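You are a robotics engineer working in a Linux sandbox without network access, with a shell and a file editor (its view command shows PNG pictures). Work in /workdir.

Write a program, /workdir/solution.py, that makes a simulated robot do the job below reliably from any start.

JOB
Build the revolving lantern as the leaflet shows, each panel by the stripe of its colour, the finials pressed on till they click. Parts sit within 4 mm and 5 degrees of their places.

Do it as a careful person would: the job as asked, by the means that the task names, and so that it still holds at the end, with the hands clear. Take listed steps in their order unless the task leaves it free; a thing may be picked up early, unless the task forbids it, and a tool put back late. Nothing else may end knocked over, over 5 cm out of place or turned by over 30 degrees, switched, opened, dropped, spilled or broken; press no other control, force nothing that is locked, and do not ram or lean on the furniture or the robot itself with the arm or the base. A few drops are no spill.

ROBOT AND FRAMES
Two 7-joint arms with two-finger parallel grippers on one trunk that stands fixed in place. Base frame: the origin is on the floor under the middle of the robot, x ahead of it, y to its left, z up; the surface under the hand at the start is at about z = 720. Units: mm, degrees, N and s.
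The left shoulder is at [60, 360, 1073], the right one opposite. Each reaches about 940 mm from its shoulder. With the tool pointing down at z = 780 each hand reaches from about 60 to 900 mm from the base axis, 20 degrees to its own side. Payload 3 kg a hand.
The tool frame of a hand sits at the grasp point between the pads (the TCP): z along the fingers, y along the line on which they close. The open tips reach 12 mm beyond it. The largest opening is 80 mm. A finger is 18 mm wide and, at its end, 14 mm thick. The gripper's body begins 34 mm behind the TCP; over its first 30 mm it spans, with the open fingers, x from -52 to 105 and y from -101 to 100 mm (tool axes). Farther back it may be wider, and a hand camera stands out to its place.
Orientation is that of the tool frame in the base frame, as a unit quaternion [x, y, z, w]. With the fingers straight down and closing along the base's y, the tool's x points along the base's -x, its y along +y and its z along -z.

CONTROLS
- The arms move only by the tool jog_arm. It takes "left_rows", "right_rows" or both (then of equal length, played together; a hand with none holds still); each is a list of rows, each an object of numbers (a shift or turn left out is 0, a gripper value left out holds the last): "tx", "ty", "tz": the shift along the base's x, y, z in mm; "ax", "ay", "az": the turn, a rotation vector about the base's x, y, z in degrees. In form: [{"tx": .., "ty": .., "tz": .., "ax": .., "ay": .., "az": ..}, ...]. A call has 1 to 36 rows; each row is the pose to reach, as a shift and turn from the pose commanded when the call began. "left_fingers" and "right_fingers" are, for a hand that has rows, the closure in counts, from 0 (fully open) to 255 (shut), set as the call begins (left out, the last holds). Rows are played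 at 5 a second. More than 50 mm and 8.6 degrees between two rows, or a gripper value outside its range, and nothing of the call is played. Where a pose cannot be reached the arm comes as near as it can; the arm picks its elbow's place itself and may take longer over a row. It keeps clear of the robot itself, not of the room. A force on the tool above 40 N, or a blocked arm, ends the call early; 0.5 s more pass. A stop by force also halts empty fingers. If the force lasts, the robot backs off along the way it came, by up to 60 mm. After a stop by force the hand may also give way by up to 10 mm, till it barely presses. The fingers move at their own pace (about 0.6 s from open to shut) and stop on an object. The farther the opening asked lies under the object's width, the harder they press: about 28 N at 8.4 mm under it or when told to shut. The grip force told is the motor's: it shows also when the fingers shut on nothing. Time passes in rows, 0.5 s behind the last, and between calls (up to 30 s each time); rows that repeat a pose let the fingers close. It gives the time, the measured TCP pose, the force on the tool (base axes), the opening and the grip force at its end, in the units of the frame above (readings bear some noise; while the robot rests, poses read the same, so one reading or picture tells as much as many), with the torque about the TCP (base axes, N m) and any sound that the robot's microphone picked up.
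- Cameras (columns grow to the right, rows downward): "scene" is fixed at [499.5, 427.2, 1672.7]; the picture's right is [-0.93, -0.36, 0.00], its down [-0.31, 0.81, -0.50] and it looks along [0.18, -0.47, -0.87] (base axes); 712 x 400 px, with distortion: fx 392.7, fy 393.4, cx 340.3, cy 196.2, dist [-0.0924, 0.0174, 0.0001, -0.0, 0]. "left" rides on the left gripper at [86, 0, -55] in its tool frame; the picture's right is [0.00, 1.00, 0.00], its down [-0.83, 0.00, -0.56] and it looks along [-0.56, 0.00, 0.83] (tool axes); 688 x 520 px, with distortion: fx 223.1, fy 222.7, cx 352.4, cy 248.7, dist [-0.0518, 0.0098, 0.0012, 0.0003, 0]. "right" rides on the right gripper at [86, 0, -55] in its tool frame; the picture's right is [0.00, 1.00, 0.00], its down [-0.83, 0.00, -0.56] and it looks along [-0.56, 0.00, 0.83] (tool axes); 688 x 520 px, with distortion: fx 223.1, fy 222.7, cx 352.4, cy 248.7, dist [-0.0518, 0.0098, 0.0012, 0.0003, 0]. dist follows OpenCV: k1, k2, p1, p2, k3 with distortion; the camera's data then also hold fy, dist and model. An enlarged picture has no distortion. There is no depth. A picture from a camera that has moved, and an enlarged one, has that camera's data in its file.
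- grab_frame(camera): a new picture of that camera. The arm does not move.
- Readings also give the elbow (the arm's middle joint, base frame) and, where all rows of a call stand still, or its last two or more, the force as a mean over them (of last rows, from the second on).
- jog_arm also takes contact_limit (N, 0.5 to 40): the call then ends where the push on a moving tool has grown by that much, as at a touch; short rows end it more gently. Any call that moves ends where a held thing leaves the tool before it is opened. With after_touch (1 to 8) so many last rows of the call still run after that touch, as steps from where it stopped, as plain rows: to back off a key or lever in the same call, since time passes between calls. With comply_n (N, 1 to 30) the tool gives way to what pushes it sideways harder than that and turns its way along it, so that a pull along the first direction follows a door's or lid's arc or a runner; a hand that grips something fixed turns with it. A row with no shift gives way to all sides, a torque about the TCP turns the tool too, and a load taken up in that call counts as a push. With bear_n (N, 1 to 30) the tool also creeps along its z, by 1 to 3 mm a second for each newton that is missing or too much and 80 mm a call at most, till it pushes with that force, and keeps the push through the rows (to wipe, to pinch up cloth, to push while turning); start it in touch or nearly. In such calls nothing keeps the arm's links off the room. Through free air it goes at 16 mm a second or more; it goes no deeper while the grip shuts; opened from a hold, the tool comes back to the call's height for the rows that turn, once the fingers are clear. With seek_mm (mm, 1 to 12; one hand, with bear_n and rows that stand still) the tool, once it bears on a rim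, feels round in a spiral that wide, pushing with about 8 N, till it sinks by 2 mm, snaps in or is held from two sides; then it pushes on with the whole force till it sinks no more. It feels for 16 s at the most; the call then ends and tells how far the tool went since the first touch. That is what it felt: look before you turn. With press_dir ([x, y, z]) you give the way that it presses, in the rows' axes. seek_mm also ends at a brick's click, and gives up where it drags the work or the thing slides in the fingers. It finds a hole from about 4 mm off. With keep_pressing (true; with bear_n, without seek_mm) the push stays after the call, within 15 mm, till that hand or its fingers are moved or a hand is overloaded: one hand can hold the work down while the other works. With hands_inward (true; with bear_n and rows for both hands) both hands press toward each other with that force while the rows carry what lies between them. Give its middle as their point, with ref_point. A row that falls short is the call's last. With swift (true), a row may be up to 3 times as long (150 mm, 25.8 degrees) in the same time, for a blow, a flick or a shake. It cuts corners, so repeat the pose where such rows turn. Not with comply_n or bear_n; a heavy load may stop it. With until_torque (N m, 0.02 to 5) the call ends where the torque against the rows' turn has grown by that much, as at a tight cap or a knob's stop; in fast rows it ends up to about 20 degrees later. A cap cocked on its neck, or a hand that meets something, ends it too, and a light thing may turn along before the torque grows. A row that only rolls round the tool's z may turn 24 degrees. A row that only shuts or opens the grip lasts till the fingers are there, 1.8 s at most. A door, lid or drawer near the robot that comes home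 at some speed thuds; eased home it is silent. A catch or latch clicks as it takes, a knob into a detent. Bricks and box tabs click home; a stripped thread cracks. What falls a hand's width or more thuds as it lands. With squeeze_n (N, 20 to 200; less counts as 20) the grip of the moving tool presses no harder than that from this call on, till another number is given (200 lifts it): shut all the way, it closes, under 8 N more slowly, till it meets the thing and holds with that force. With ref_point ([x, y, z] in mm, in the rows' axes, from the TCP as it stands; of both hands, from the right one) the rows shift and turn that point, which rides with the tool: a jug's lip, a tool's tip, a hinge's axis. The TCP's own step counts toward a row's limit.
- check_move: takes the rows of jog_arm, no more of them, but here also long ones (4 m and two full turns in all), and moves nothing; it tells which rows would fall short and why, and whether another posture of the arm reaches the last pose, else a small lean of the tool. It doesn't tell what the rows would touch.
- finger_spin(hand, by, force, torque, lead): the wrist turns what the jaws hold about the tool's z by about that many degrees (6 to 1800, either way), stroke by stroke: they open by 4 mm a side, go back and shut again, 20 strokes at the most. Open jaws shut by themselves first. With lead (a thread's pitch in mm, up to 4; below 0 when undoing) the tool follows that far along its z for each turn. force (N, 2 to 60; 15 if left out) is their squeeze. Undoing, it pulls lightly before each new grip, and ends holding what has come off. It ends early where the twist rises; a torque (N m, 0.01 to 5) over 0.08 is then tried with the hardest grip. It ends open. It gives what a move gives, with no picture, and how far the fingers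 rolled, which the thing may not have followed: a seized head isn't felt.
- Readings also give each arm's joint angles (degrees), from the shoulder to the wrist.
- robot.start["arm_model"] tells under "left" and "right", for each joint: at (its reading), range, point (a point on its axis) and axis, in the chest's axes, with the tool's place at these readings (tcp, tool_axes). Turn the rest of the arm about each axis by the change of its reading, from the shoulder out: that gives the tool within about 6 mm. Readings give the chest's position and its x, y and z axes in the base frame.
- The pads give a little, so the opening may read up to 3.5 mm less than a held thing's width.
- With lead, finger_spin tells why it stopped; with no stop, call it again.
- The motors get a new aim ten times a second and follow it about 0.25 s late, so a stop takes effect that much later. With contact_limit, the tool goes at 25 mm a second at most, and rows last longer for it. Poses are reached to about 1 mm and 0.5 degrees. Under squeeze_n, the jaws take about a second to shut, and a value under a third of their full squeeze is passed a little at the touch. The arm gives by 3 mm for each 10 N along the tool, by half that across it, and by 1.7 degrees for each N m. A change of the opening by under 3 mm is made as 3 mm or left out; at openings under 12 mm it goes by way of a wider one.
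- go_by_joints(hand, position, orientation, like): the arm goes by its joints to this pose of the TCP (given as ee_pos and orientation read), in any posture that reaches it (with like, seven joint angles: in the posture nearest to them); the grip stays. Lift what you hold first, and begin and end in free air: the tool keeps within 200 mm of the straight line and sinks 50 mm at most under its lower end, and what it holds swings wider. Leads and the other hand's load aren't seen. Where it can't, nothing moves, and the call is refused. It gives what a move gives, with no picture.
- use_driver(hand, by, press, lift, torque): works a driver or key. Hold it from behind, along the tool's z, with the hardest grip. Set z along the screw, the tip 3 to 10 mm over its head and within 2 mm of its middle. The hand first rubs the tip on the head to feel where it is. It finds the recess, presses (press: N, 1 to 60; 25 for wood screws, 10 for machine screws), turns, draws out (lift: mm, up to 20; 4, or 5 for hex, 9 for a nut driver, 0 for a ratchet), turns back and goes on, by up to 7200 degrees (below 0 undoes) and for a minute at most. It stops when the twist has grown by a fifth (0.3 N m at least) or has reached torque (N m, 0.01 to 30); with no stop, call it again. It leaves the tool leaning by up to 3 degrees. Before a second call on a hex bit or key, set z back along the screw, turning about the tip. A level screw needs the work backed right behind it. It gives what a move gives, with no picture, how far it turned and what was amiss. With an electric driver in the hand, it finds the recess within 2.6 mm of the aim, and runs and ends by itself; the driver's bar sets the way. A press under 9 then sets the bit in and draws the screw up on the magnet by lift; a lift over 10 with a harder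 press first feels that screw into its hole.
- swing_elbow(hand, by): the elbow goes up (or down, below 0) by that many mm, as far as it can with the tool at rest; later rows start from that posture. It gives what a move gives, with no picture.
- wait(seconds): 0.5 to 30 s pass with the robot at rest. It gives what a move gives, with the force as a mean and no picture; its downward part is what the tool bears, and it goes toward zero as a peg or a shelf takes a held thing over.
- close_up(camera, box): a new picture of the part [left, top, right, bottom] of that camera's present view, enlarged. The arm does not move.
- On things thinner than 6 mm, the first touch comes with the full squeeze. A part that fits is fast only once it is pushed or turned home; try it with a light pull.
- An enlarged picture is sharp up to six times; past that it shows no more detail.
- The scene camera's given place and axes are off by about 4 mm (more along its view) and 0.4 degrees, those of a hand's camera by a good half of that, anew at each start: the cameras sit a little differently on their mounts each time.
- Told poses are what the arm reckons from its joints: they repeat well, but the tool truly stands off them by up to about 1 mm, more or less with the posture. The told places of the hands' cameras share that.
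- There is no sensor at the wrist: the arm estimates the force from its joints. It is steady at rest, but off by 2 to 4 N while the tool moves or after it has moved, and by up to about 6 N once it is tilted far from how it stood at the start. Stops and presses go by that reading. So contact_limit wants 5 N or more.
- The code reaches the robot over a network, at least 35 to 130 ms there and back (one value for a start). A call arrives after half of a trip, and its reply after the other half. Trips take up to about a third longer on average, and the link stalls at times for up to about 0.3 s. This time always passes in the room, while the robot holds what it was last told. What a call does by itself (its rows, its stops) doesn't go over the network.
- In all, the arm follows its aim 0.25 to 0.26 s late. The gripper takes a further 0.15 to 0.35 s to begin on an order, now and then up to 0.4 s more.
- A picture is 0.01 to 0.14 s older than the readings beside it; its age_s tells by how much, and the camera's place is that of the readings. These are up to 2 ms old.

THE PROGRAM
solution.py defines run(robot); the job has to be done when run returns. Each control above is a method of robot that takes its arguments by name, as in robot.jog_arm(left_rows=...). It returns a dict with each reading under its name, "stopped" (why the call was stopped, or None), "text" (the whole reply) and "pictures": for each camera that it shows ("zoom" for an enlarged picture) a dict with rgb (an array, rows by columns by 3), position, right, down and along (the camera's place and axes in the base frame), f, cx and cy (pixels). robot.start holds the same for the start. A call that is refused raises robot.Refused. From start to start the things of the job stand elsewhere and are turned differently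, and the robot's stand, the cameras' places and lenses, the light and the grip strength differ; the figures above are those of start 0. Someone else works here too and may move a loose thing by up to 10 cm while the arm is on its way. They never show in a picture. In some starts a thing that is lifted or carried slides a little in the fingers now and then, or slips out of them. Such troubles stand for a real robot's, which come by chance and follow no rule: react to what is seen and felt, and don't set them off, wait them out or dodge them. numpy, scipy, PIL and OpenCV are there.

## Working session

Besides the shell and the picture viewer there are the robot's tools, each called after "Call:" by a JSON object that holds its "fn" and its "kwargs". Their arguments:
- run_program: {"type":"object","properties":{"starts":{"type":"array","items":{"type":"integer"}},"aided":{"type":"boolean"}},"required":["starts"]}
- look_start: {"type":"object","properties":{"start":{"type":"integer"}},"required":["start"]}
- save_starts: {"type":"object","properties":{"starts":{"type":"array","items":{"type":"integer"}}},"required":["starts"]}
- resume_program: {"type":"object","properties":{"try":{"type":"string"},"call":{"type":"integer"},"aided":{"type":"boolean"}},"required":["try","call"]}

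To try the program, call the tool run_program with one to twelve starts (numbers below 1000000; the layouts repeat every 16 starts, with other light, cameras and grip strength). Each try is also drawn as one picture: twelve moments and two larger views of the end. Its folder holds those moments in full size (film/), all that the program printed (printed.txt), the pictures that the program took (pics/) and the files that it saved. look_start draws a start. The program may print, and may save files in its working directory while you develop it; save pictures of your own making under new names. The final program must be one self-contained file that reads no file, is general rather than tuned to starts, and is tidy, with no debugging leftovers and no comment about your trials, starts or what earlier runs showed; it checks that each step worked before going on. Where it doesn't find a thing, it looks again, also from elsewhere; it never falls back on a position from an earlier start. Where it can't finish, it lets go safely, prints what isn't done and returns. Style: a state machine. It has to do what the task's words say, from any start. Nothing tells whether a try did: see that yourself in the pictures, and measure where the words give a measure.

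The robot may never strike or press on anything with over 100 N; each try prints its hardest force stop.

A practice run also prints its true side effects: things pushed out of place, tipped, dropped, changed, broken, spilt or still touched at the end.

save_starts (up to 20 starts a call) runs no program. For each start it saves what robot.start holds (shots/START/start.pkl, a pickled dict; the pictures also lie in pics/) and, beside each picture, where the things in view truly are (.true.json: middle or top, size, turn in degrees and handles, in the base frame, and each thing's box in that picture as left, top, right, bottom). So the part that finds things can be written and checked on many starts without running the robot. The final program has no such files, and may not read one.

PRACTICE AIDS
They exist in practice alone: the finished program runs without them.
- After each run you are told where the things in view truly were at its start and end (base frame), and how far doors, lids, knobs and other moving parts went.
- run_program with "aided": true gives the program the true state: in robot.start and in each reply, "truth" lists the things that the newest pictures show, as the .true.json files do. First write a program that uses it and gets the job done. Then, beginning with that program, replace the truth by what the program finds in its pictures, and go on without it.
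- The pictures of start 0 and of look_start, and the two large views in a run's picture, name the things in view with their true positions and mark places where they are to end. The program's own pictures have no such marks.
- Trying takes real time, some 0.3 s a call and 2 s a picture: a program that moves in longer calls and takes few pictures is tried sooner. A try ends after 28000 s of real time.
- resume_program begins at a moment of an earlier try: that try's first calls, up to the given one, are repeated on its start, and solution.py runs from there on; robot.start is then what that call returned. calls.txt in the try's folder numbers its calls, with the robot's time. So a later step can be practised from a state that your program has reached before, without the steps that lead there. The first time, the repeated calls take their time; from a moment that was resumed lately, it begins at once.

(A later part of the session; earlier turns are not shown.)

```bash
cd /workdir; cat src/c_parts.py
```

```text
# ----------------------------------------------------------------------------------------------
# The kinds of things. Each has its origin in the middle of its underside and z up its axis.
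# ----------------------------------------------------------------------------------------------
TABLE_TOP = 720.0
BOARD_THICKNESS = 12.0
BASE_HEIGHT = 28.0
POST_OFFSET = 58.0         # from the lantern's axis to a post's, along either side
WELL_OFFSET = 31.0
WELL_DEPTH = 6.0
TENON_LENGTH = 20.0
BAR_LENGTH = 120.0         # of the grooved part of a post
PEG_LENGTH = 18.0
SPINDLE_DEPTH = 21.0       # how far the spindle's foot sinks into the base
CAROUSEL_LIFT = 44.0       # how high the carousel's rim hangs over the base
CROWN_THICKNESS = 8.0
LEAFLET_SLOPE = 65.0
ANY, DARK, WHITE, RED, YELLOW, GOLD, WOOD, PALE = range(8)
CORNERS = [(1, 1), (-1, 1), (-1, -1), (1, -1)]


def edgelets(points, tangents, first, second, outward, colour):
    """Rows that each describe a short piece of an edge.

    It shows where just one of the faces with the normals first and second is turned to the eye.
    The colour lies on the side that outward points away from."""
    return np.hstack([np.broadcast_to(column, np.shape(points))
                      for column in (points, tangents, first, second, outward)]
                     + [np.full((len(points), 1), colour)])


def spaced(start, end, spacing):
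    start, end = np.array(start, float), np.array(end, float)
    count = max(1, round(np.linalg.norm(end - start) / spacing))
    return start + np.outer((np.arange(count) + 0.5) / count, end - start)


def box_edges(solid, spacing, colour):
    rows = []
    for along in range(3):
        tangent, one, other = np.roll(solid.frame[:3, :3].T, -along, 0)
        half = np.roll(solid.half, -along)
        for a, b in CORNERS:
            middle = solid.frame[:3, 3] + a * half[1] * one + b * half[2] * other
            points = spaced(middle - half[0] * tangent, middle + half[0] * tangent, spacing)
            rows.append(edgelets(points, tangent, a * one, b * other, a * one + b * other, colour))
    return np.vstack(rows)


def lathe_edges(profile, spacing, colour, facets=48):
    """The edges of a turned body whose profile runs up its outside as (radius, height)."""
    radial, rows = circle(facets), []
    around = np.cross(UP, radial)
    profile = np.array(profile, float)
    slopes = [unit(step) for step in np.diff(profile, axis=0)]
    normals = [radial * dh - UP * dr for dr, dh in slopes]
    before, after = (turn((0, 0, sign * 180 / facets)).T for sign in (-1, 1))
    for i, (dr, dh) in enumerate(slopes):
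        if abs(dh) > 0.1:
            rows += [edgelets(radial * r + UP * h, radial * dr + UP * dh, normals[i] @ before,
                              normals[i] @ after, normals[i], colour)
                     for r, h in spaced(profile[i], profile[i + 1], spacing)]
        if i and slopes[i - 1][0] * dh > slopes[i - 1][1] * dr:
            r, h = profile[i]
            rim = edgelets(radial * r + UP * h, around, normals[i - 1], normals[i],
                           normals[i - 1] + normals[i], colour)
            rows.append(rim[::max(1, round(spacing * facets / (6.3 * r)))])
    return np.vstack(rows)


def ring_mark(middle, radius, spacing, colour, facing=UP):
    """The border of a round patch or hole in a level face."""
    radial = circle(max(8, round(6.3 * radius / spacing)))
    return edgelets(middle + radius * radial, np.cross(UP, radial), facing, 0.0, radial, colour)


def frame_mark(middle, across, along, spacing, colour, inside=True):
    """The border of a rectangle with these half sides, seen from where their product points."""
    middle, across, along = (np.array(vector, float) for vector in (middle, across, along))
    facing = unit(np.cross(across, along))
    return np.vstack([edgelets(spaced(middle + out - side, middle + out + side, spacing),
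                               unit(side), facing, 0.0, unit(out) * (1 if inside else -1), colour)
                      for out, side in ((across, along), (-across, along),
                                        (along, across), (-along, across))])


def spots(colour, xs, ys, zs):
    """Rows of a point and the colour that shows there."""
    return np.array([(x, y, z, colour) for x in xs for y in ys for z in zs], float)


def ring_spots(colour, radius, height, count=8):
    return np.c_[circle(count) * radius + UP * height, np.full(count, colour)]


class Grip:
    """A way to hold a thing: the tool's pose in the thing's frame, and what speaks against it."""

    def __init__(self, tool, width, penalty):
        self.tool, self.width, self.penalty = tool, width, penalty


def grips(width, holds, leans, rolls=(0,), penalty=0.0):
    """Grips that close along the thing's y; each hold is a point for the pads and its penalty."""
    result = []
    for (point, extra), lean, roll, spin in itertools.product(holds, leans, rolls, (0, 180)):
        rotation = tool_rotation(0, lean, spin, roll)
        cost = penalty + extra + 0.05 * abs(lean) + 0.2 * abs(roll) + spin / 180
        if lean or not spin:
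            result.append(Grip(pose(point - PAD_MIDDLE * rotation[:, 2], rotation), width, cost))
    return result


def tip_grips(width, height, leans):
    """Grips whose finger tips reach down to a height over the origin."""
    lowest = [turn((0, -lean, 0)) @ (-7 * np.sign(lean), 0, PAD_MIDDLE - FINGER_TIP) for lean in leans]
    return [grip for lean, tip in zip(leans, lowest) for grip in grips(width, [(UP * height - tip, 0)], [lean])]


class Kind:
    """What is known of a kind of thing.

    Turns tells how many turns about z leave it the same. It is sought where the colours of its
    inner spots show and those of its outer ones don't. Its rests are its poses on a level support:
    upright, and turned by each of the falls, the first of which lays it down."""

    def __init__(self, name, solids, edges=(), turns=1, inner=(), outer=(), falls=(), ways=()):
        self.name, self.solids, self.turns = name, solids, turns
        self.is_round = turns > 4
        self.edges = np.vstack(edges) if edges else None
        self.inner = np.vstack(inner) if inner else None
        self.outer = np.vstack(outer) if outer else None
        self.grips = sorted(ways, key=lambda grip: grip.penalty)
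        self.symmetries = np.array([flat_pose(0, 0, 0, 360 * i / turns) for i in range(turns)])
        self.skin = np.vstack([solid.skin(max(6.0, solid.reach / 10)) for solid in solids])
        self.middle = (self.skin.min(0) + self.skin.max(0)) / 2
        self.radius = float(np.linalg.norm(self.skin - self.middle, axis=1).max())
        self.top = UP * self.skin[:, 2].max()
        self.rests = [np.eye(4)] + [
            pose(np.r_[-(fall @ self.middle)[:2], -(self.skin @ fall[2]).min()], fall)
            for fall in map(turn, falls)]

    def twin(self, frame, like):
        """Of the poses in which it looks as at the frame, the one nearest to another."""
        relative = frame[:3, :3].T @ like[:3, :3]
        yaw = heading((relative[0, 0] + relative[1, 1], relative[1, 0] - relative[0, 1]))
        return frame @ flat_pose(0, 0, 0, yaw - (0 if self.is_round else wrapped(yaw, 360 / self.turns)))


def tilts(*angles, axis=(0, 1, 0)):
    return np.outer(angles, axis)


def make_board():
    slab = box((-162, 162), (-421, 421), (0, BOARD_THICKNESS))
    return Kind("board", [slab], [frame_mark(UP * BOARD_THICKNESS, (162, 0, 0), (0, 421, 0), 20, PALE)],
                turns=2)


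def make_leaflet():
    leaning = pose(rotation=turn((0, 90 - LEAFLET_SLOPE, 0)))
    sheet = box((0, 2), (-210, 210), (0, 297)).moved(leaning)
    backing = box((2, 40), (-210, 210), (0, 297)).moved(leaning)
    inner = spots(WHITE, [0], np.linspace(-200, 200, 9), (8, 40, 100))
    outer = np.vstack([spots(WHITE, [0], (-222, 222), (100, 150, 200)),
                       spots(WHITE, [-16], np.linspace(-200, 200, 9), [-6])])
    for rows in (inner, outer):
        rows[:, :3] = apply(leaning, rows[:, :3])
    return Kind("leaflet", [sheet, backing], [box_edges(sheet, 15, WHITE)], 1, [inner], [outer])


def make_base():
    top = BASE_HEIGHT
    block = box((-80, 80), (-80, 80), (0, top))
    edges = [box_edges(block, 8, ANY), ring_mark(UP * top, 6.3, 3, DARK)]
    inner, outer = [], []
    for side in (-1, 1):
        edges += [frame_mark((71 * side, 0, top), (5, 0, 0), (0, 40, 0), 4, RED),
                  frame_mark((0, 71 * side, top), (40, 0, 0), (0, 5, 0), 4, YELLOW)]
        along = np.linspace(-34, 34, 5)
        inner += [spots(RED, [71 * side], along, [top]), spots(YELLOW, along, [71 * side], [top])]
        outer += [spots(RED, [50 * side], along, [top]), spots(YELLOW, along, [50 * side], [top])]
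    edges += [frame_mark((POST_OFFSET * x, POST_OFFSET * y, top), (6.4, 0, 0), (0, 6.4, 0), 4, DARK)
              for x, y in CORNERS]
    ways = tip_grips(2 * WELL_OFFSET - 30, top - WELL_DEPTH, (-20, -10, 0, 10, 20))
    return Kind("base", [block], edges, 2, inner, outer, (), ways)


def make_tea_light():
    edges = [lathe_edges([(0, 0), (17.5, 0), (17.5, 17.4), (0, 17.4)], 4, WHITE),
             ring_mark(UP * 17.4, 17.5, 2.5, WHITE),
             lathe_edges([(2.4, 18), (3.5, 22), (3.6, 26), (2.7, 30.5), (1.4, 33), (0, 34)], 3, YELLOW)]
    holds = [((x, 0, h), abs(x) / 3 + abs(h - 16) / 3) for x in (0, -5, 5) for h in (16, 19)]
    ways = grips(35, holds, (-10, 0, 10, 15, 20, 25, 30, 35, 40), (0, -10, 10))
    ways += grips(35, [((x, 0, 12), 4) for x in (0, -4)], (45, 55, 65))
    ways += grips(35, [((-4, 0, 9), 4)], (90, 115, 140))
    ways += grips(7.2, [((x, 0, 30.5), 6 + abs(x) / 6) for x in (-3, -6)], (15, 20, 22.5, 25, 30))
    return Kind("tea light", [cylinder(17.5, (0, 17.4)), cylinder(3, (17.4, 33))], edges, 36,
                [ring_spots(WHITE, 12, 14)], [ring_spots(WHITE, 27, 14)],
                tilts(90, 137), ways)


def make_spindle():
    edges = [lathe_edges([(0, 0), (5.2, 0), (6, 1), (6, 46), (3.8, 46), (3.8, 112), (0.7, 118),
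                          (0, 118)], 3, WOOD)]
    heights = (34, 42, 58, 74, 90, 106)
    ways = grips(7.6, [((0, 0, 94), 0), ((-6.5, 0, 94), 6)], range(0, 71, 10))
    ways += grips(7.6, [((-6.5, 0, height), 8) for height in (62, 106)], (50, 70, 90, 110, 130))
    ways += grips(12, [((-6, 0, height), 8) for height in (36, 10)], (50, 70, 90, 110, 130))
    return Kind("spindle", [cylinder(6, (0, 46)), cylinder(3.8, (46, 113)), cylinder(1, (113, 118))],
                edges, 24, [spots(WOOD, [0], [0], heights)],
                [ring_spots(WOOD, 9, height, 4) for height in heights[2:]],
                tilts(90, 78, 102, 62, 118), ways)


def make_carousel():
    edges = [lathe_edges([(0, 0), (28.5, 0), (28.5, 54), (0, 54)], 4, ANY),
             ring_mark(UP * 54, 28.5, 4, ANY), ring_mark(UP * 67.5, 5.9, 2, WOOD),
             lathe_edges([(6.3, 58), (6.3, 67)], 2, WOOD)]
    holds = [((x, 0, h), abs(x) / 2 + (h - 66) / 2) for x in (0, -4, 4) for h in (66.5, 68, 69.5)]
    return Kind("carousel", [cylinder(28.5, (0, 54.5)), cylinder(6.3, (54.5, 68))], edges, 36,
                [ring_spots(RED, 18, 54)], [ring_spots(RED, 40, 54)], tilts(90, 152),
                grips(12.8, holds, range(-10, 81, 10)) + grips(57, [((-6, 0, 40), 10)], (60, 90, 120, 150)))


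def make_post():
    top = TENON_LENGTH + BAR_LENGTH
    bars = [box((2.5 * x, 9.5 * x), (2.5 * y, 9.5 * y), (TENON_LENGTH, top)) for x, y in CORNERS]
    tenon = box((-6, 6), (-6, 6), (0, TENON_LENGTH))
    core = box((-5, 5), (-5, 5), (TENON_LENGTH, top))
    end = top + PEG_LENGTH
    edges = [box_edges(bar, 5, WOOD) for bar in bars] + [
        box_edges(tenon, 3, WOOD), lathe_edges([(4.1, top), (4.1, end - 3), (2.45, end), (0, end)], 3, WOOD)]
    heights = (40, 80, 120, 136)
    ways = grips(19, [((0, 0, 127), 0), ((-4, 0, 127), 4)], range(0, 71, 10))
    ways += grips(19, [((-4, 0, height), 8) for height in (132, 115, 80, 45, 27)], (45, 65, 90, 115, 135))
    ways += grips(12, [((-3, 0, 9), 12)], (65, 90, 115, 135)) + grips(8.2, [((-3, 0, 150), 12)], (45, 65, 90, 115))
    return Kind("post", bars + [tenon, core, cylinder(4.1, (top, end))], edges, 4,
                [spots(WOOD, (-5, 5), (-5, 5), heights)],
                [ring_spots(WOOD, 22, height, 6) for height in heights[1:]],
                tilts(90, 81, 99, 70, 110, 55, 125), ways)


def make_panel(name, colour):
    sheet = box((-52, 52), (-1.5, 1.5), (0, 118))
    edges = [box_edges(sheet, 5, WOOD)]
    edges += [frame_mark((0, 1.5 * side, 59), (-43.1 * side, 0, 0), (0, 0, 52.1), 6, colour)
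              for side in (-1, 1)]
    inner = [spots(colour, (-31, 31), [0], (30, 44, 76, 92)), spots(colour, (-16, 0, 16), [0], [100])]
    outer = [spots(colour, (-60, 60), [0], (44, 76, 100)), spots(colour, (-30, 0, 30), [0], [128]),
             spots(colour, (-30, 0, 30), (-14, 14), [104])]
    holds = [((x, 0, h), abs(x) / 15 + (h - 109) / 2) for x in (0, -20, 20, 38) for h in (109, 113)]
    return Kind(name, [sheet], edges, 2, inner, outer, tilts(90, 78, 62, 45, 28, 14, axis=(1, 0, 0)),
                grips(3, holds, (0, 5, 10, 20, 30, 40)))


def make_crown():
    top = CROWN_THICKNESS
    beams = [box((-73, 73), (47, 73), (0, top)).moved(flat_pose(0, 0, 0, 90 * i)) for i in range(4)]
    edges = [box_edges(box((-73, 73), (-73, 73), (0, top)), 6, RED),
             frame_mark(UP * top, (47, 0, 0), (0, 47, 0), 6, RED, inside=False)]
    edges += [ring_mark((POST_OFFSET * x, POST_OFFSET * y, top), 5.8, 4, ANY) for x, y in CORNERS]
    along = (-40, 0, 40)
    inner = [spots(RED, along, (-60, 60), [top]), spots(RED, (-60, 60), along, [top]),
             spots(RED, (-68, 68), (-68, 68), [top])]
    outer = [spots(RED, along, (-84, 84), [top]), spots(RED, (-84, 84), along, [top]),
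             spots(RED, (-34, 34), (-34, 0, 34), [top])]
    holds = [((0, y, h), (h - 7) / 2) for y in (-60, 60) for h in (7, 11.3)]
    return Kind("crown", beams, edges, 4, inner, outer, tilts(8, 18, 32, 50),
                grips(26, holds, range(0, 41, 10)))


def make_finial():
    profile = [(0, 0), (7.5, 0), (8.1, 0.6), (8.3, 11.3), (8.7, 14.5), (8, 17), (7.1, 19), (5.8, 21),
               (3.5, 23), (1.2, 24.5), (0, 24.7)]
    holds = [((x, 0, h), abs(x) / 4 + (h - 15) / 2) for x in (0, -4.5, 4.5) for h in (15, 18)]
    ways = grips(18, holds, range(0, 91, 5))
    for skew, width in ((0, 18), (-25, 21), (25, 21), (90, 25)):
        across = pose((0, 0, 13), turn((0, -90, 0)) @ turn((0, 0, skew)))
        ways += [Grip(across @ grip.tool, width, grip.penalty)
                 for grip in grips(width, [(4 * UP, 4 + min(abs(skew), 2))], (-25, -12, 0, 12, 25))]
    return Kind("finial", [cylinder(8.1, (0, 17)), cylinder(5, (17, 22)), cylinder(1, (22, 25))],
                [lathe_edges(profile, 1.5, GOLD)], 36, [spots(YELLOW, (-3, 3), (-3, 3), (6, 14))],
                [ring_spots(YELLOW, 19, 10)], tilts(87), ways)


BOARD, LEAFLET, BASE = make_board(), make_leaflet(), make_base()
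TEA_LIGHT, SPINDLE, CAROUSEL = make_tea_light(), make_spindle(), make_carousel()
POST, CROWN, FINIAL = make_post(), make_crown(), make_finial()
RED_PANEL, YELLOW_PANEL = make_panel("red panel", RED), make_panel("yellow panel", YELLOW)
RAILS = Kind("rails", [box((-40, 40), (2 * side, 11 * side), (0, 19)) for side in (-1, 1)])
BATTENS = Kind("battens", [box((-81, 81), (28 * side, 42 * side), (0, 8)) for side in (-1, 1)])
RACK = Kind("rack", [box((-15.5, 15.5), (-25, 25), (0, 20))])
STRIPES = [box((64, 78), (-42, 42), (26, BASE_HEIGHT)).moved(flat_pose(0, 0, 0, 90 * i)) for i in range(4)]
TABLE = box((300, 1500), (-1200, 1200), (TABLE_TOP - 200, TABLE_TOP))


class Thing:
    """A thing on the table, where it was last seen or put."""

    def __init__(self, kind, frame):
        self.kind, self.pose = kind, frame
        self.views = []                # good pictures of it where it is now
        self.support = None            # the thing that it leans on
        self.is_aside = False          # whether a hand has put it where it is
        self.sunk = 0.0                # how far it has to be lifted to come free
        self.in_doubt = False          # whether it may be somewhere else

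    def middle(self):
        return apply(self.pose, self.kind.middle)

    def skin(self):
        return apply(self.pose, self.kind.skin)

    def solids(self):
        return [solid.moved(self.pose) for solid in self.kind.solids]
```

```bash
cd /workdir; cat src/g_plan.py
```

```text
# ----------------------------------------------------------------------------------------------
# Planning: the places in the lantern, and the hand and grip that bring a thing to a place.
# ----------------------------------------------------------------------------------------------
PICK_RISE = 40.0           # from a grip up to where the hand comes from and goes to
PALM_ROOM, FINGER_ROOM, ARM_ROOM = 3.0, 0.8, 6.0
DRAGS = (0, 15, 30, 44, 58)
PROP_TILT = 12.0           # of a panel that leans on another
NUDGE_GRIPS = tip_grips(0, 1.5, (0, 15, 30))
NUDGE_RUN_UP = 24.0        # from between the finger tips to the thing that they are to push


class Seat:
    """A place in the lantern.

    A part goes into it from straight above, for the last stretch (depth) led by the base or by
    the parts in the seats that are its guides. It is first measured higher up by hover."""

    def __init__(self, step, kind, local, depth, guides=(), hover=12.0):
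        self.step, self.kind, self.local = step, kind, local
        self.depth, self.guides, self.hover = depth, guides, hover
        self.thing = None

    def entry(self, base):
        """The pose in which a part begins to go in, as the guides truly stand."""
        frame = shifted(base @ self.local, self.depth * UP)
        if not self.guides:
            return frame
        meant = np.array([apply(base @ seat.local, seat.kind.top) for seat in self.guides])
        found = np.array([apply(seat.thing.pose, seat.kind.top) for seat in self.guides])
        arms, moves = meant - meant.mean(0), found - meant
        yaw = math.degrees(np.cross(arms, moves)[:, 2].sum() / ((arms ** 2).sum() + 1))
        return shifted(frame, moves.mean(0) * (1, 1, 0)) @ flat_pose(0, 0, 0, yaw)


def lantern_seats():
    """All the seats, in the order of the leaflet's steps and the far ones first."""
    shoulder = BASE_HEIGHT + BAR_LENGTH
    lights = [Seat(2, TEA_LIGHT, pose((0, side * WELL_OFFSET, BASE_HEIGHT - WELL_DEPTH)), WELL_DEPTH)
              for side in (1, -1)]
    spindle = Seat(3, SPINDLE, pose(UP * (BASE_HEIGHT - SPINDLE_DEPTH)), SPINDLE_DEPTH)
    carousel = Seat(4, CAROUSEL, pose(UP * (BASE_HEIGHT + CAROUSEL_LIFT)),
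                    SPINDLE.top[2] - SPINDLE_DEPTH - CAROUSEL_LIFT, [spindle])
    posts = [Seat(5, POST, pose((x * POST_OFFSET, y * POST_OFFSET, BASE_HEIGHT - TENON_LENGTH)),
                  TENON_LENGTH) for x in (1, -1) for y in (1, -1)]
    panels = []
    for kind, x, y in ((RED_PANEL, 1, 0), (YELLOW_PANEL, 0, 1), (YELLOW_PANEL, 0, -1), (RED_PANEL, -1, 0)):
        local = flat_pose(x * POST_OFFSET, y * POST_OFFSET, BASE_HEIGHT, 90 * x)
        guides = [post for post in posts if post.local[:2, 3] @ (x, y) > 0]
        panels.append(Seat(6, kind, local, BAR_LENGTH, guides, PEG_LENGTH + 10))
    crown = Seat(7, CROWN, pose(UP * shoulder), PEG_LENGTH, posts)
    finials = [Seat(8, FINIAL, pose((*post.local[:2, 3], shoulder + CROWN_THICKNESS)),
                    PEG_LENGTH - CROWN_THICKNESS, [post]) for post in posts]
    return lights + [spindle, carousel] + posts + panels + [crown] + finials


def rising(tool):
    """The way up that keeps the pads in their planes."""
    return unit(UP - tool[2, 1] * tool[:3, 1])


class Places:
    """Poses that a thing may be taken from or put to, what each costs, and the rise from it."""

    def __init__(self, frames, costs=0.0, rises=PICK_RISE):
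        self.frames = np.array(frames).reshape(-1, 4, 4)
        self.costs, self.rises = (np.broadcast_to(values, len(self.frames)) for values in (costs, rises))


class Stance:
    """A way for a hand to stand at a thing: the thing's pose, the tool's, and the opening."""

    def __init__(self, places, index, tool, opening, cost):
        self.index, self.frame, self.rise = index, places.frames[index], places.rises[index]
        self.tool, self.opening, self.cost = tool, opening, cost
        self.above = shifted(tool, self.rise * rising(tool))
        self.posture = None            # at the pose above


class Plan:
    def __init__(self, hand, thing, grip, pick, place):
        self.hand, self.thing, self.grip, self.pick, self.place = hand, thing, grip, pick, place
        self.cost = grip.penalty + pick.cost + place.cost
        self.support = None            # what the thing is to lean on
        self.is_nudge = False          # whether the thing is pushed and not lifted


class Planner(Scene):
    """The scene, and the means to choose how to move the things in it."""

    def __init__(self, robot):
        super().__init__(robot)
        self.failures = []             # tool poses that have led to trouble

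    def stance(self, hand, grip, places, solids, limit, barred):
        """The cheapest stance under a limit with room for the hand, or None.

        The places with the barred indices are left out, and those without room are added to them."""
        tools = places.frames @ grip.tool
        raised = tools + places.rises[:, None, None] * (pose(UP) - np.eye(4))
        slack = np.minimum(hand.arm.slack(tools), hand.arm.slack(raised))
        easy = tool_rotation(heading(tools[0, :3, 3] - hand.arm.shoulder), 15)
        costs = places.costs + angles_from(easy, tools) / 70 + (np.maximum(0, 40 - slack) / 16) ** 2
        for failure in self.failures:
            near = np.linalg.norm(tools[:, :3, 3] - failure[:3, 3], axis=1) < 15
            costs += 3.0 * (near & (angles_from(failure[:3, :3], tools) < 25))
        costs[(slack < 0) | (tools[:, 2, 2] > -0.15)] = np.inf
        costs[barred] = np.inf
        left = np.flatnonzero(costs < limit)
        corners = (PALM_CORNERS @ tools[left, :3, :3].transpose(0, 2, 1) + tools[left, None, :3, 3]).reshape(-1, 3)
        gaps = np.minimum(self.board.solids()[0].gap(corners), corners[:, 2] - TABLE_TOP)
        costs[left[gaps.reshape(-1, len(PALM_CORNERS)).min(1) < PALM_ROOM]] = np.inf
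        best = None
        for i in np.argsort(costs):
            if costs[i] >= limit:
                break
            way = [shifted(tools[i], rise * rising(tools[i]))
                   for rise in np.linspace(0, places.rises[i], 2 + int(places.rises[i] // 30))]
            room = least_gap(apply(way[0], PALM_SKIN), solids)
            if room >= PALM_ROOM:
                room = min(room, *(least_gap(apply(tool, PALM_SKIN), solids) for tool in way[1:]))
            if room < PALM_ROOM:
                barred.append(i)
                continue
            for spare in (16, 11, 7):
                fingers = np.vstack([finger_skin(grip.width + spare), finger_skin(grip.width)])
                gap = least_gap(np.vstack([apply(tool, fingers) for tool in way]), solids)
                cost = costs[i] + max(0, 10 - room) / 2 + max(0, 3 - gap) + (16 - spare) / 8
                if gap >= FINGER_ROOM and cost < limit:
                    best = Stance(places, i, tools[i], grip.width + spare, cost)
                    limit = cost
                if gap > 3:
                    break
        return best

    def posed(self, hand, stance, solids, barred):
        """Finds the arm a posture for a stance, or else bars it; tells whether there is one."""
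        postures = hand.arm.postures(stance.above, hand.joints)
        for posture in sorted(postures, key=lambda joints: np.abs(joints - hand.joints).sum()):
            path = hand.arm.follow(posture, [stance.tool])
            if path is not None:
                middles, radii = hand.arm.balls(path[[0, -1]])
                if min(least_gap(balls, solids, radii) for balls in middles) > ARM_ROOM:
                    stance.posture = posture
                    return True
        barred.append(stance.index)
        return False

    def plan(self, thing, places, limit=np.inf, without=()):
        """The cheapest plan under a limit to take a thing and bring it to one of the places."""
        solids, best = self.solids(thing, *without), None
        starts = Places(thing.pose @ thing.kind.symmetries, rises=max(PICK_RISE, thing.sunk + 12))
        for grip, hand in itertools.product(thing.kind.grips, self.hands):
            no_picks, no_places = [], []
            while len(no_places) < 300:
                left = limit - grip.penalty
                pick = self.stance(hand, grip, starts, solids, left, no_picks)
                place = pick and self.stance(hand, grip, places, solids, left - pick.cost, no_places)
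                if not place:
                    break
                if self.posed(hand, pick, solids, no_picks) and self.posed(hand, place, solids, no_places):
                    best = Plan(hand, thing, grip, pick, place)
                    limit = best.cost - 0.3
                    break
        return best

    def replan(self, plan, places):
        """The plan for a thing that is in the hand already, as it sits there, or None."""
        hand, solids, barred = plan.hand, self.solids(plan.thing), []
        grip = Grip(inverse(hand.hold), plan.grip.width, 0.0)
        while place := self.stance(hand, grip, places, solids, np.inf, barred):
            if self.posed(hand, place, solids, barred):
                return Plan(hand, plan.thing, grip, plan.pick, place)
        return None

    def seat_places(self, seat, base):
        """Where a part may be let go in its seat; a panel may slide the last of the way by itself."""
        shorts = np.array((0.0, 10.0, 20.0) if seat.kind in PANELS else (0.0,))
        frames = [shifted(base @ seat.local, short * UP) @ seat.kind.symmetries for short in shorts]
        shorts = shorts.repeat(seat.kind.turns)
        return Places(frames, shorts / 4, seat.depth + seat.hover - shorts)

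    def free_spots(self, thing, keep_off, upright=True):
        """Places on the board for a thing, with room around it and clear of some solids.

        A lying thing may be let go with a tilt that it rights itself from. If it isn't to be
        upright, it lies with its top towards the robot."""
        xs, ys = np.meshgrid(np.arange(-140, 141, 10), np.arange(-400, 401, 10))
        points = apply(self.board.pose, np.c_[xs.ravel(), ys.ravel(), np.full(xs.size, BOARD_THICKNESS)])
        radius = thing.kind.skin[:, 0].max()
        others = [solid for other in self.things if other not in (thing, self.board) for solid in other.solids()]
        room, away = (np.min([solid.gap(points + 12 * UP) for solid in solids], 0) - radius
                      for solids in (others, keep_off))
        reach = np.max([np.linalg.norm((points - hand.arm.shoulder)[:, :2], axis=1) for hand in self.hands], 0)
        costs = (np.maximum(0, 45 - room) / 12 + np.maximum(0, 85 - away) / 12
                 + np.maximum(0, reach - 740) / 60)
        costs[(room < 18) | (away < 45)] = np.inf
        if upright:
            leans = (0, 8, 14, 19) if tilt_of(thing.pose) > 60 else (0,)
            ways = [(flat_pose(0, 0, 1.0 + radius * math.sin(math.radians(tilt)), yaw)
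                     @ pose(rotation=turn((0, tilt, 0))), (tilt / 8) ** 2)
                    for yaw in range(0, 360, 15) for tilt in leans]
        else:
            ways = [(flat_pose(0, 0, 1.0, yaw) @ thing.kind.rests[1] @ roll, abs(yaw - 180) / 30)
                    for yaw in range(90, 271, 30) for roll in thing.kind.symmetries[::thing.kind.turns // 4]]
        frames, prices = [], []
        for _ in range(12):
            i = costs.argmin()
            for frame, price in ways if np.isfinite(costs[i]) else ():
                skin = apply(frame, thing.kind.skin[::4]) + points[i]
                if upright or min(least_gap(skin, others), least_gap(skin, keep_off) - 25) > 10:
                    frames.append(shifted(frame, points[i]))
                    prices.append(costs[i] + price)
            costs[np.linalg.norm(points - points[i], axis=1) < 35] = np.inf
        return Places(frames, prices) if frames else None

    def nudges(self, thing, keep_off):
        """Straight ways along which a thing can be pushed to more room, the best first."""
        others = [solid for other in self.things if other not in (thing, self.board) for solid in other.solids()]
        tall = keep_off + [solid for solid in others if solid.outline(0)[:, 2].max() > BOARD_TOP + 45]
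        skin, bounds = thing.skin() + 2 * UP, others + self.board.solids()
        over = np.r_[thing.middle()[:2], BOARD_TOP + 45]
        on_board = inverse(self.board.pose)
        limits = np.maximum(np.abs(apply(on_board, over)[:2]), (145, 480))
        tightest, rated = min(least_gap(skin, bounds), 3.0) - 1.0, []

        def room(way):
            headroom = min(solid.gap(over[None] + way)[0] for solid in tall)
            return min(headroom, 120) + 2 * min(least_gap(skin + way, others), 25) - np.linalg.norm(way) / 8

        for direction in circle(24):
            ways = list(itertools.takewhile(
                lambda way: least_gap(skin + way, bounds) > tightest
                and (np.abs(apply(on_board, over + way)[:2]) <= limits).all(),
                np.outer(np.arange(5, 160, 5), direction)))
            for choice in (ways[5:12], ways[12:]):
                rated += [max(((room(way), way) for way in choice), key=lambda pair: pair[0])] if choice else []
        return [way for value, way in sorted(rated, key=lambda pair: -pair[0]) if value > room(0 * UP) + 10]

    def nudge_plan(self, thing, way):
        """The cheapest plan to push a thing along a way with the fingers shut, or None."""
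        ahead, skin, middle = unit(way), thing.skin(), thing.middle()
        struck = skin[np.abs((skin - middle) @ np.cross(UP, ahead)) < 18]
        start = middle + ahead * (((struck - middle) @ ahead).min() - NUDGE_RUN_UP)
        way, low, high = way + ahead * NUDGE_RUN_UP / 2, struck[:, 2].min(), struck[:, 2].max()
        floors = [z for z in BOARD_TOP + np.array((-BOARD_THICKNESS, 0, 9, 20, BASE_HEIGHT)) if low - 13 < z < high - 5]
        if not floors:
            return None
        starts = Places([flat_pose(*start[:2], z, yaw) for z in floors for yaw in range(0, 360, 15)],
                        np.repeat(np.abs(floors - low) / 3, 24))
        near = [solid for solid in self.solids(thing)
                if solid.gap(start[None] + way / 2)[0] < 220 + np.linalg.norm(way) / 2]
        swept = thing.solids() + [solid.moved(pose(-share * way)) for solid in near
                                  for share in np.linspace(0, 1, 2 + int(np.linalg.norm(way) // 18))]
        best, limit = None, np.inf
        for grip, hand in itertools.product(NUDGE_GRIPS, self.hands):
            barred = []
            while pick := self.stance(hand, grip, starts, swept, limit - grip.penalty, barred):
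                end = Stance(Places(shifted(thing.pose, way)), 0, shifted(pick.tool, way), pick.opening, 0.0)
                if (self.posed(hand, pick, swept, barred)
                        and hand.arm.follow(pick.posture, [pick.tool, end.tool, end.above]) is not None):
                    best = Plan(hand, thing, Grip(inverse(thing.pose) @ pick.tool, 0.0, grip.penalty), pick, end)
                    pick.frame, best.is_nudge, limit = thing.pose, True, best.cost - 0.3
                barred.append(pick.index)
        return best

    def leaning_places(self, panel, upright):
        """Poses in which a panel leans towards an upright one with an end jutting out past it."""
        plane = panel.kind.twin(flat_pose(*upright.pose[:3, 3], yaw_of(upright.pose)), flat_pose(0, 0, 0, -90))
        for side, jut in itertools.product((0, 180), (-50, 50)):
            def leaning(foot):
                return plane @ flat_pose(0, 0, 1.0, side) @ pose((jut, foot, 0), turn((PROP_TILT, 0, 0)))

            edge = spaced((-52, -1.5, 117), (52, -1.5, 117), 4)
            for foot in np.arange(40.0, 15.0, -0.5):
                if least_gap(apply(leaning(foot), edge), upright.solids()) < 1.0:
                    frame = leaning(foot + 0.5)
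                    if least_gap(apply(frame, panel.kind.skin), self.solids(panel, upright, self.board)) > 1:
                        yield frame
                    break
```

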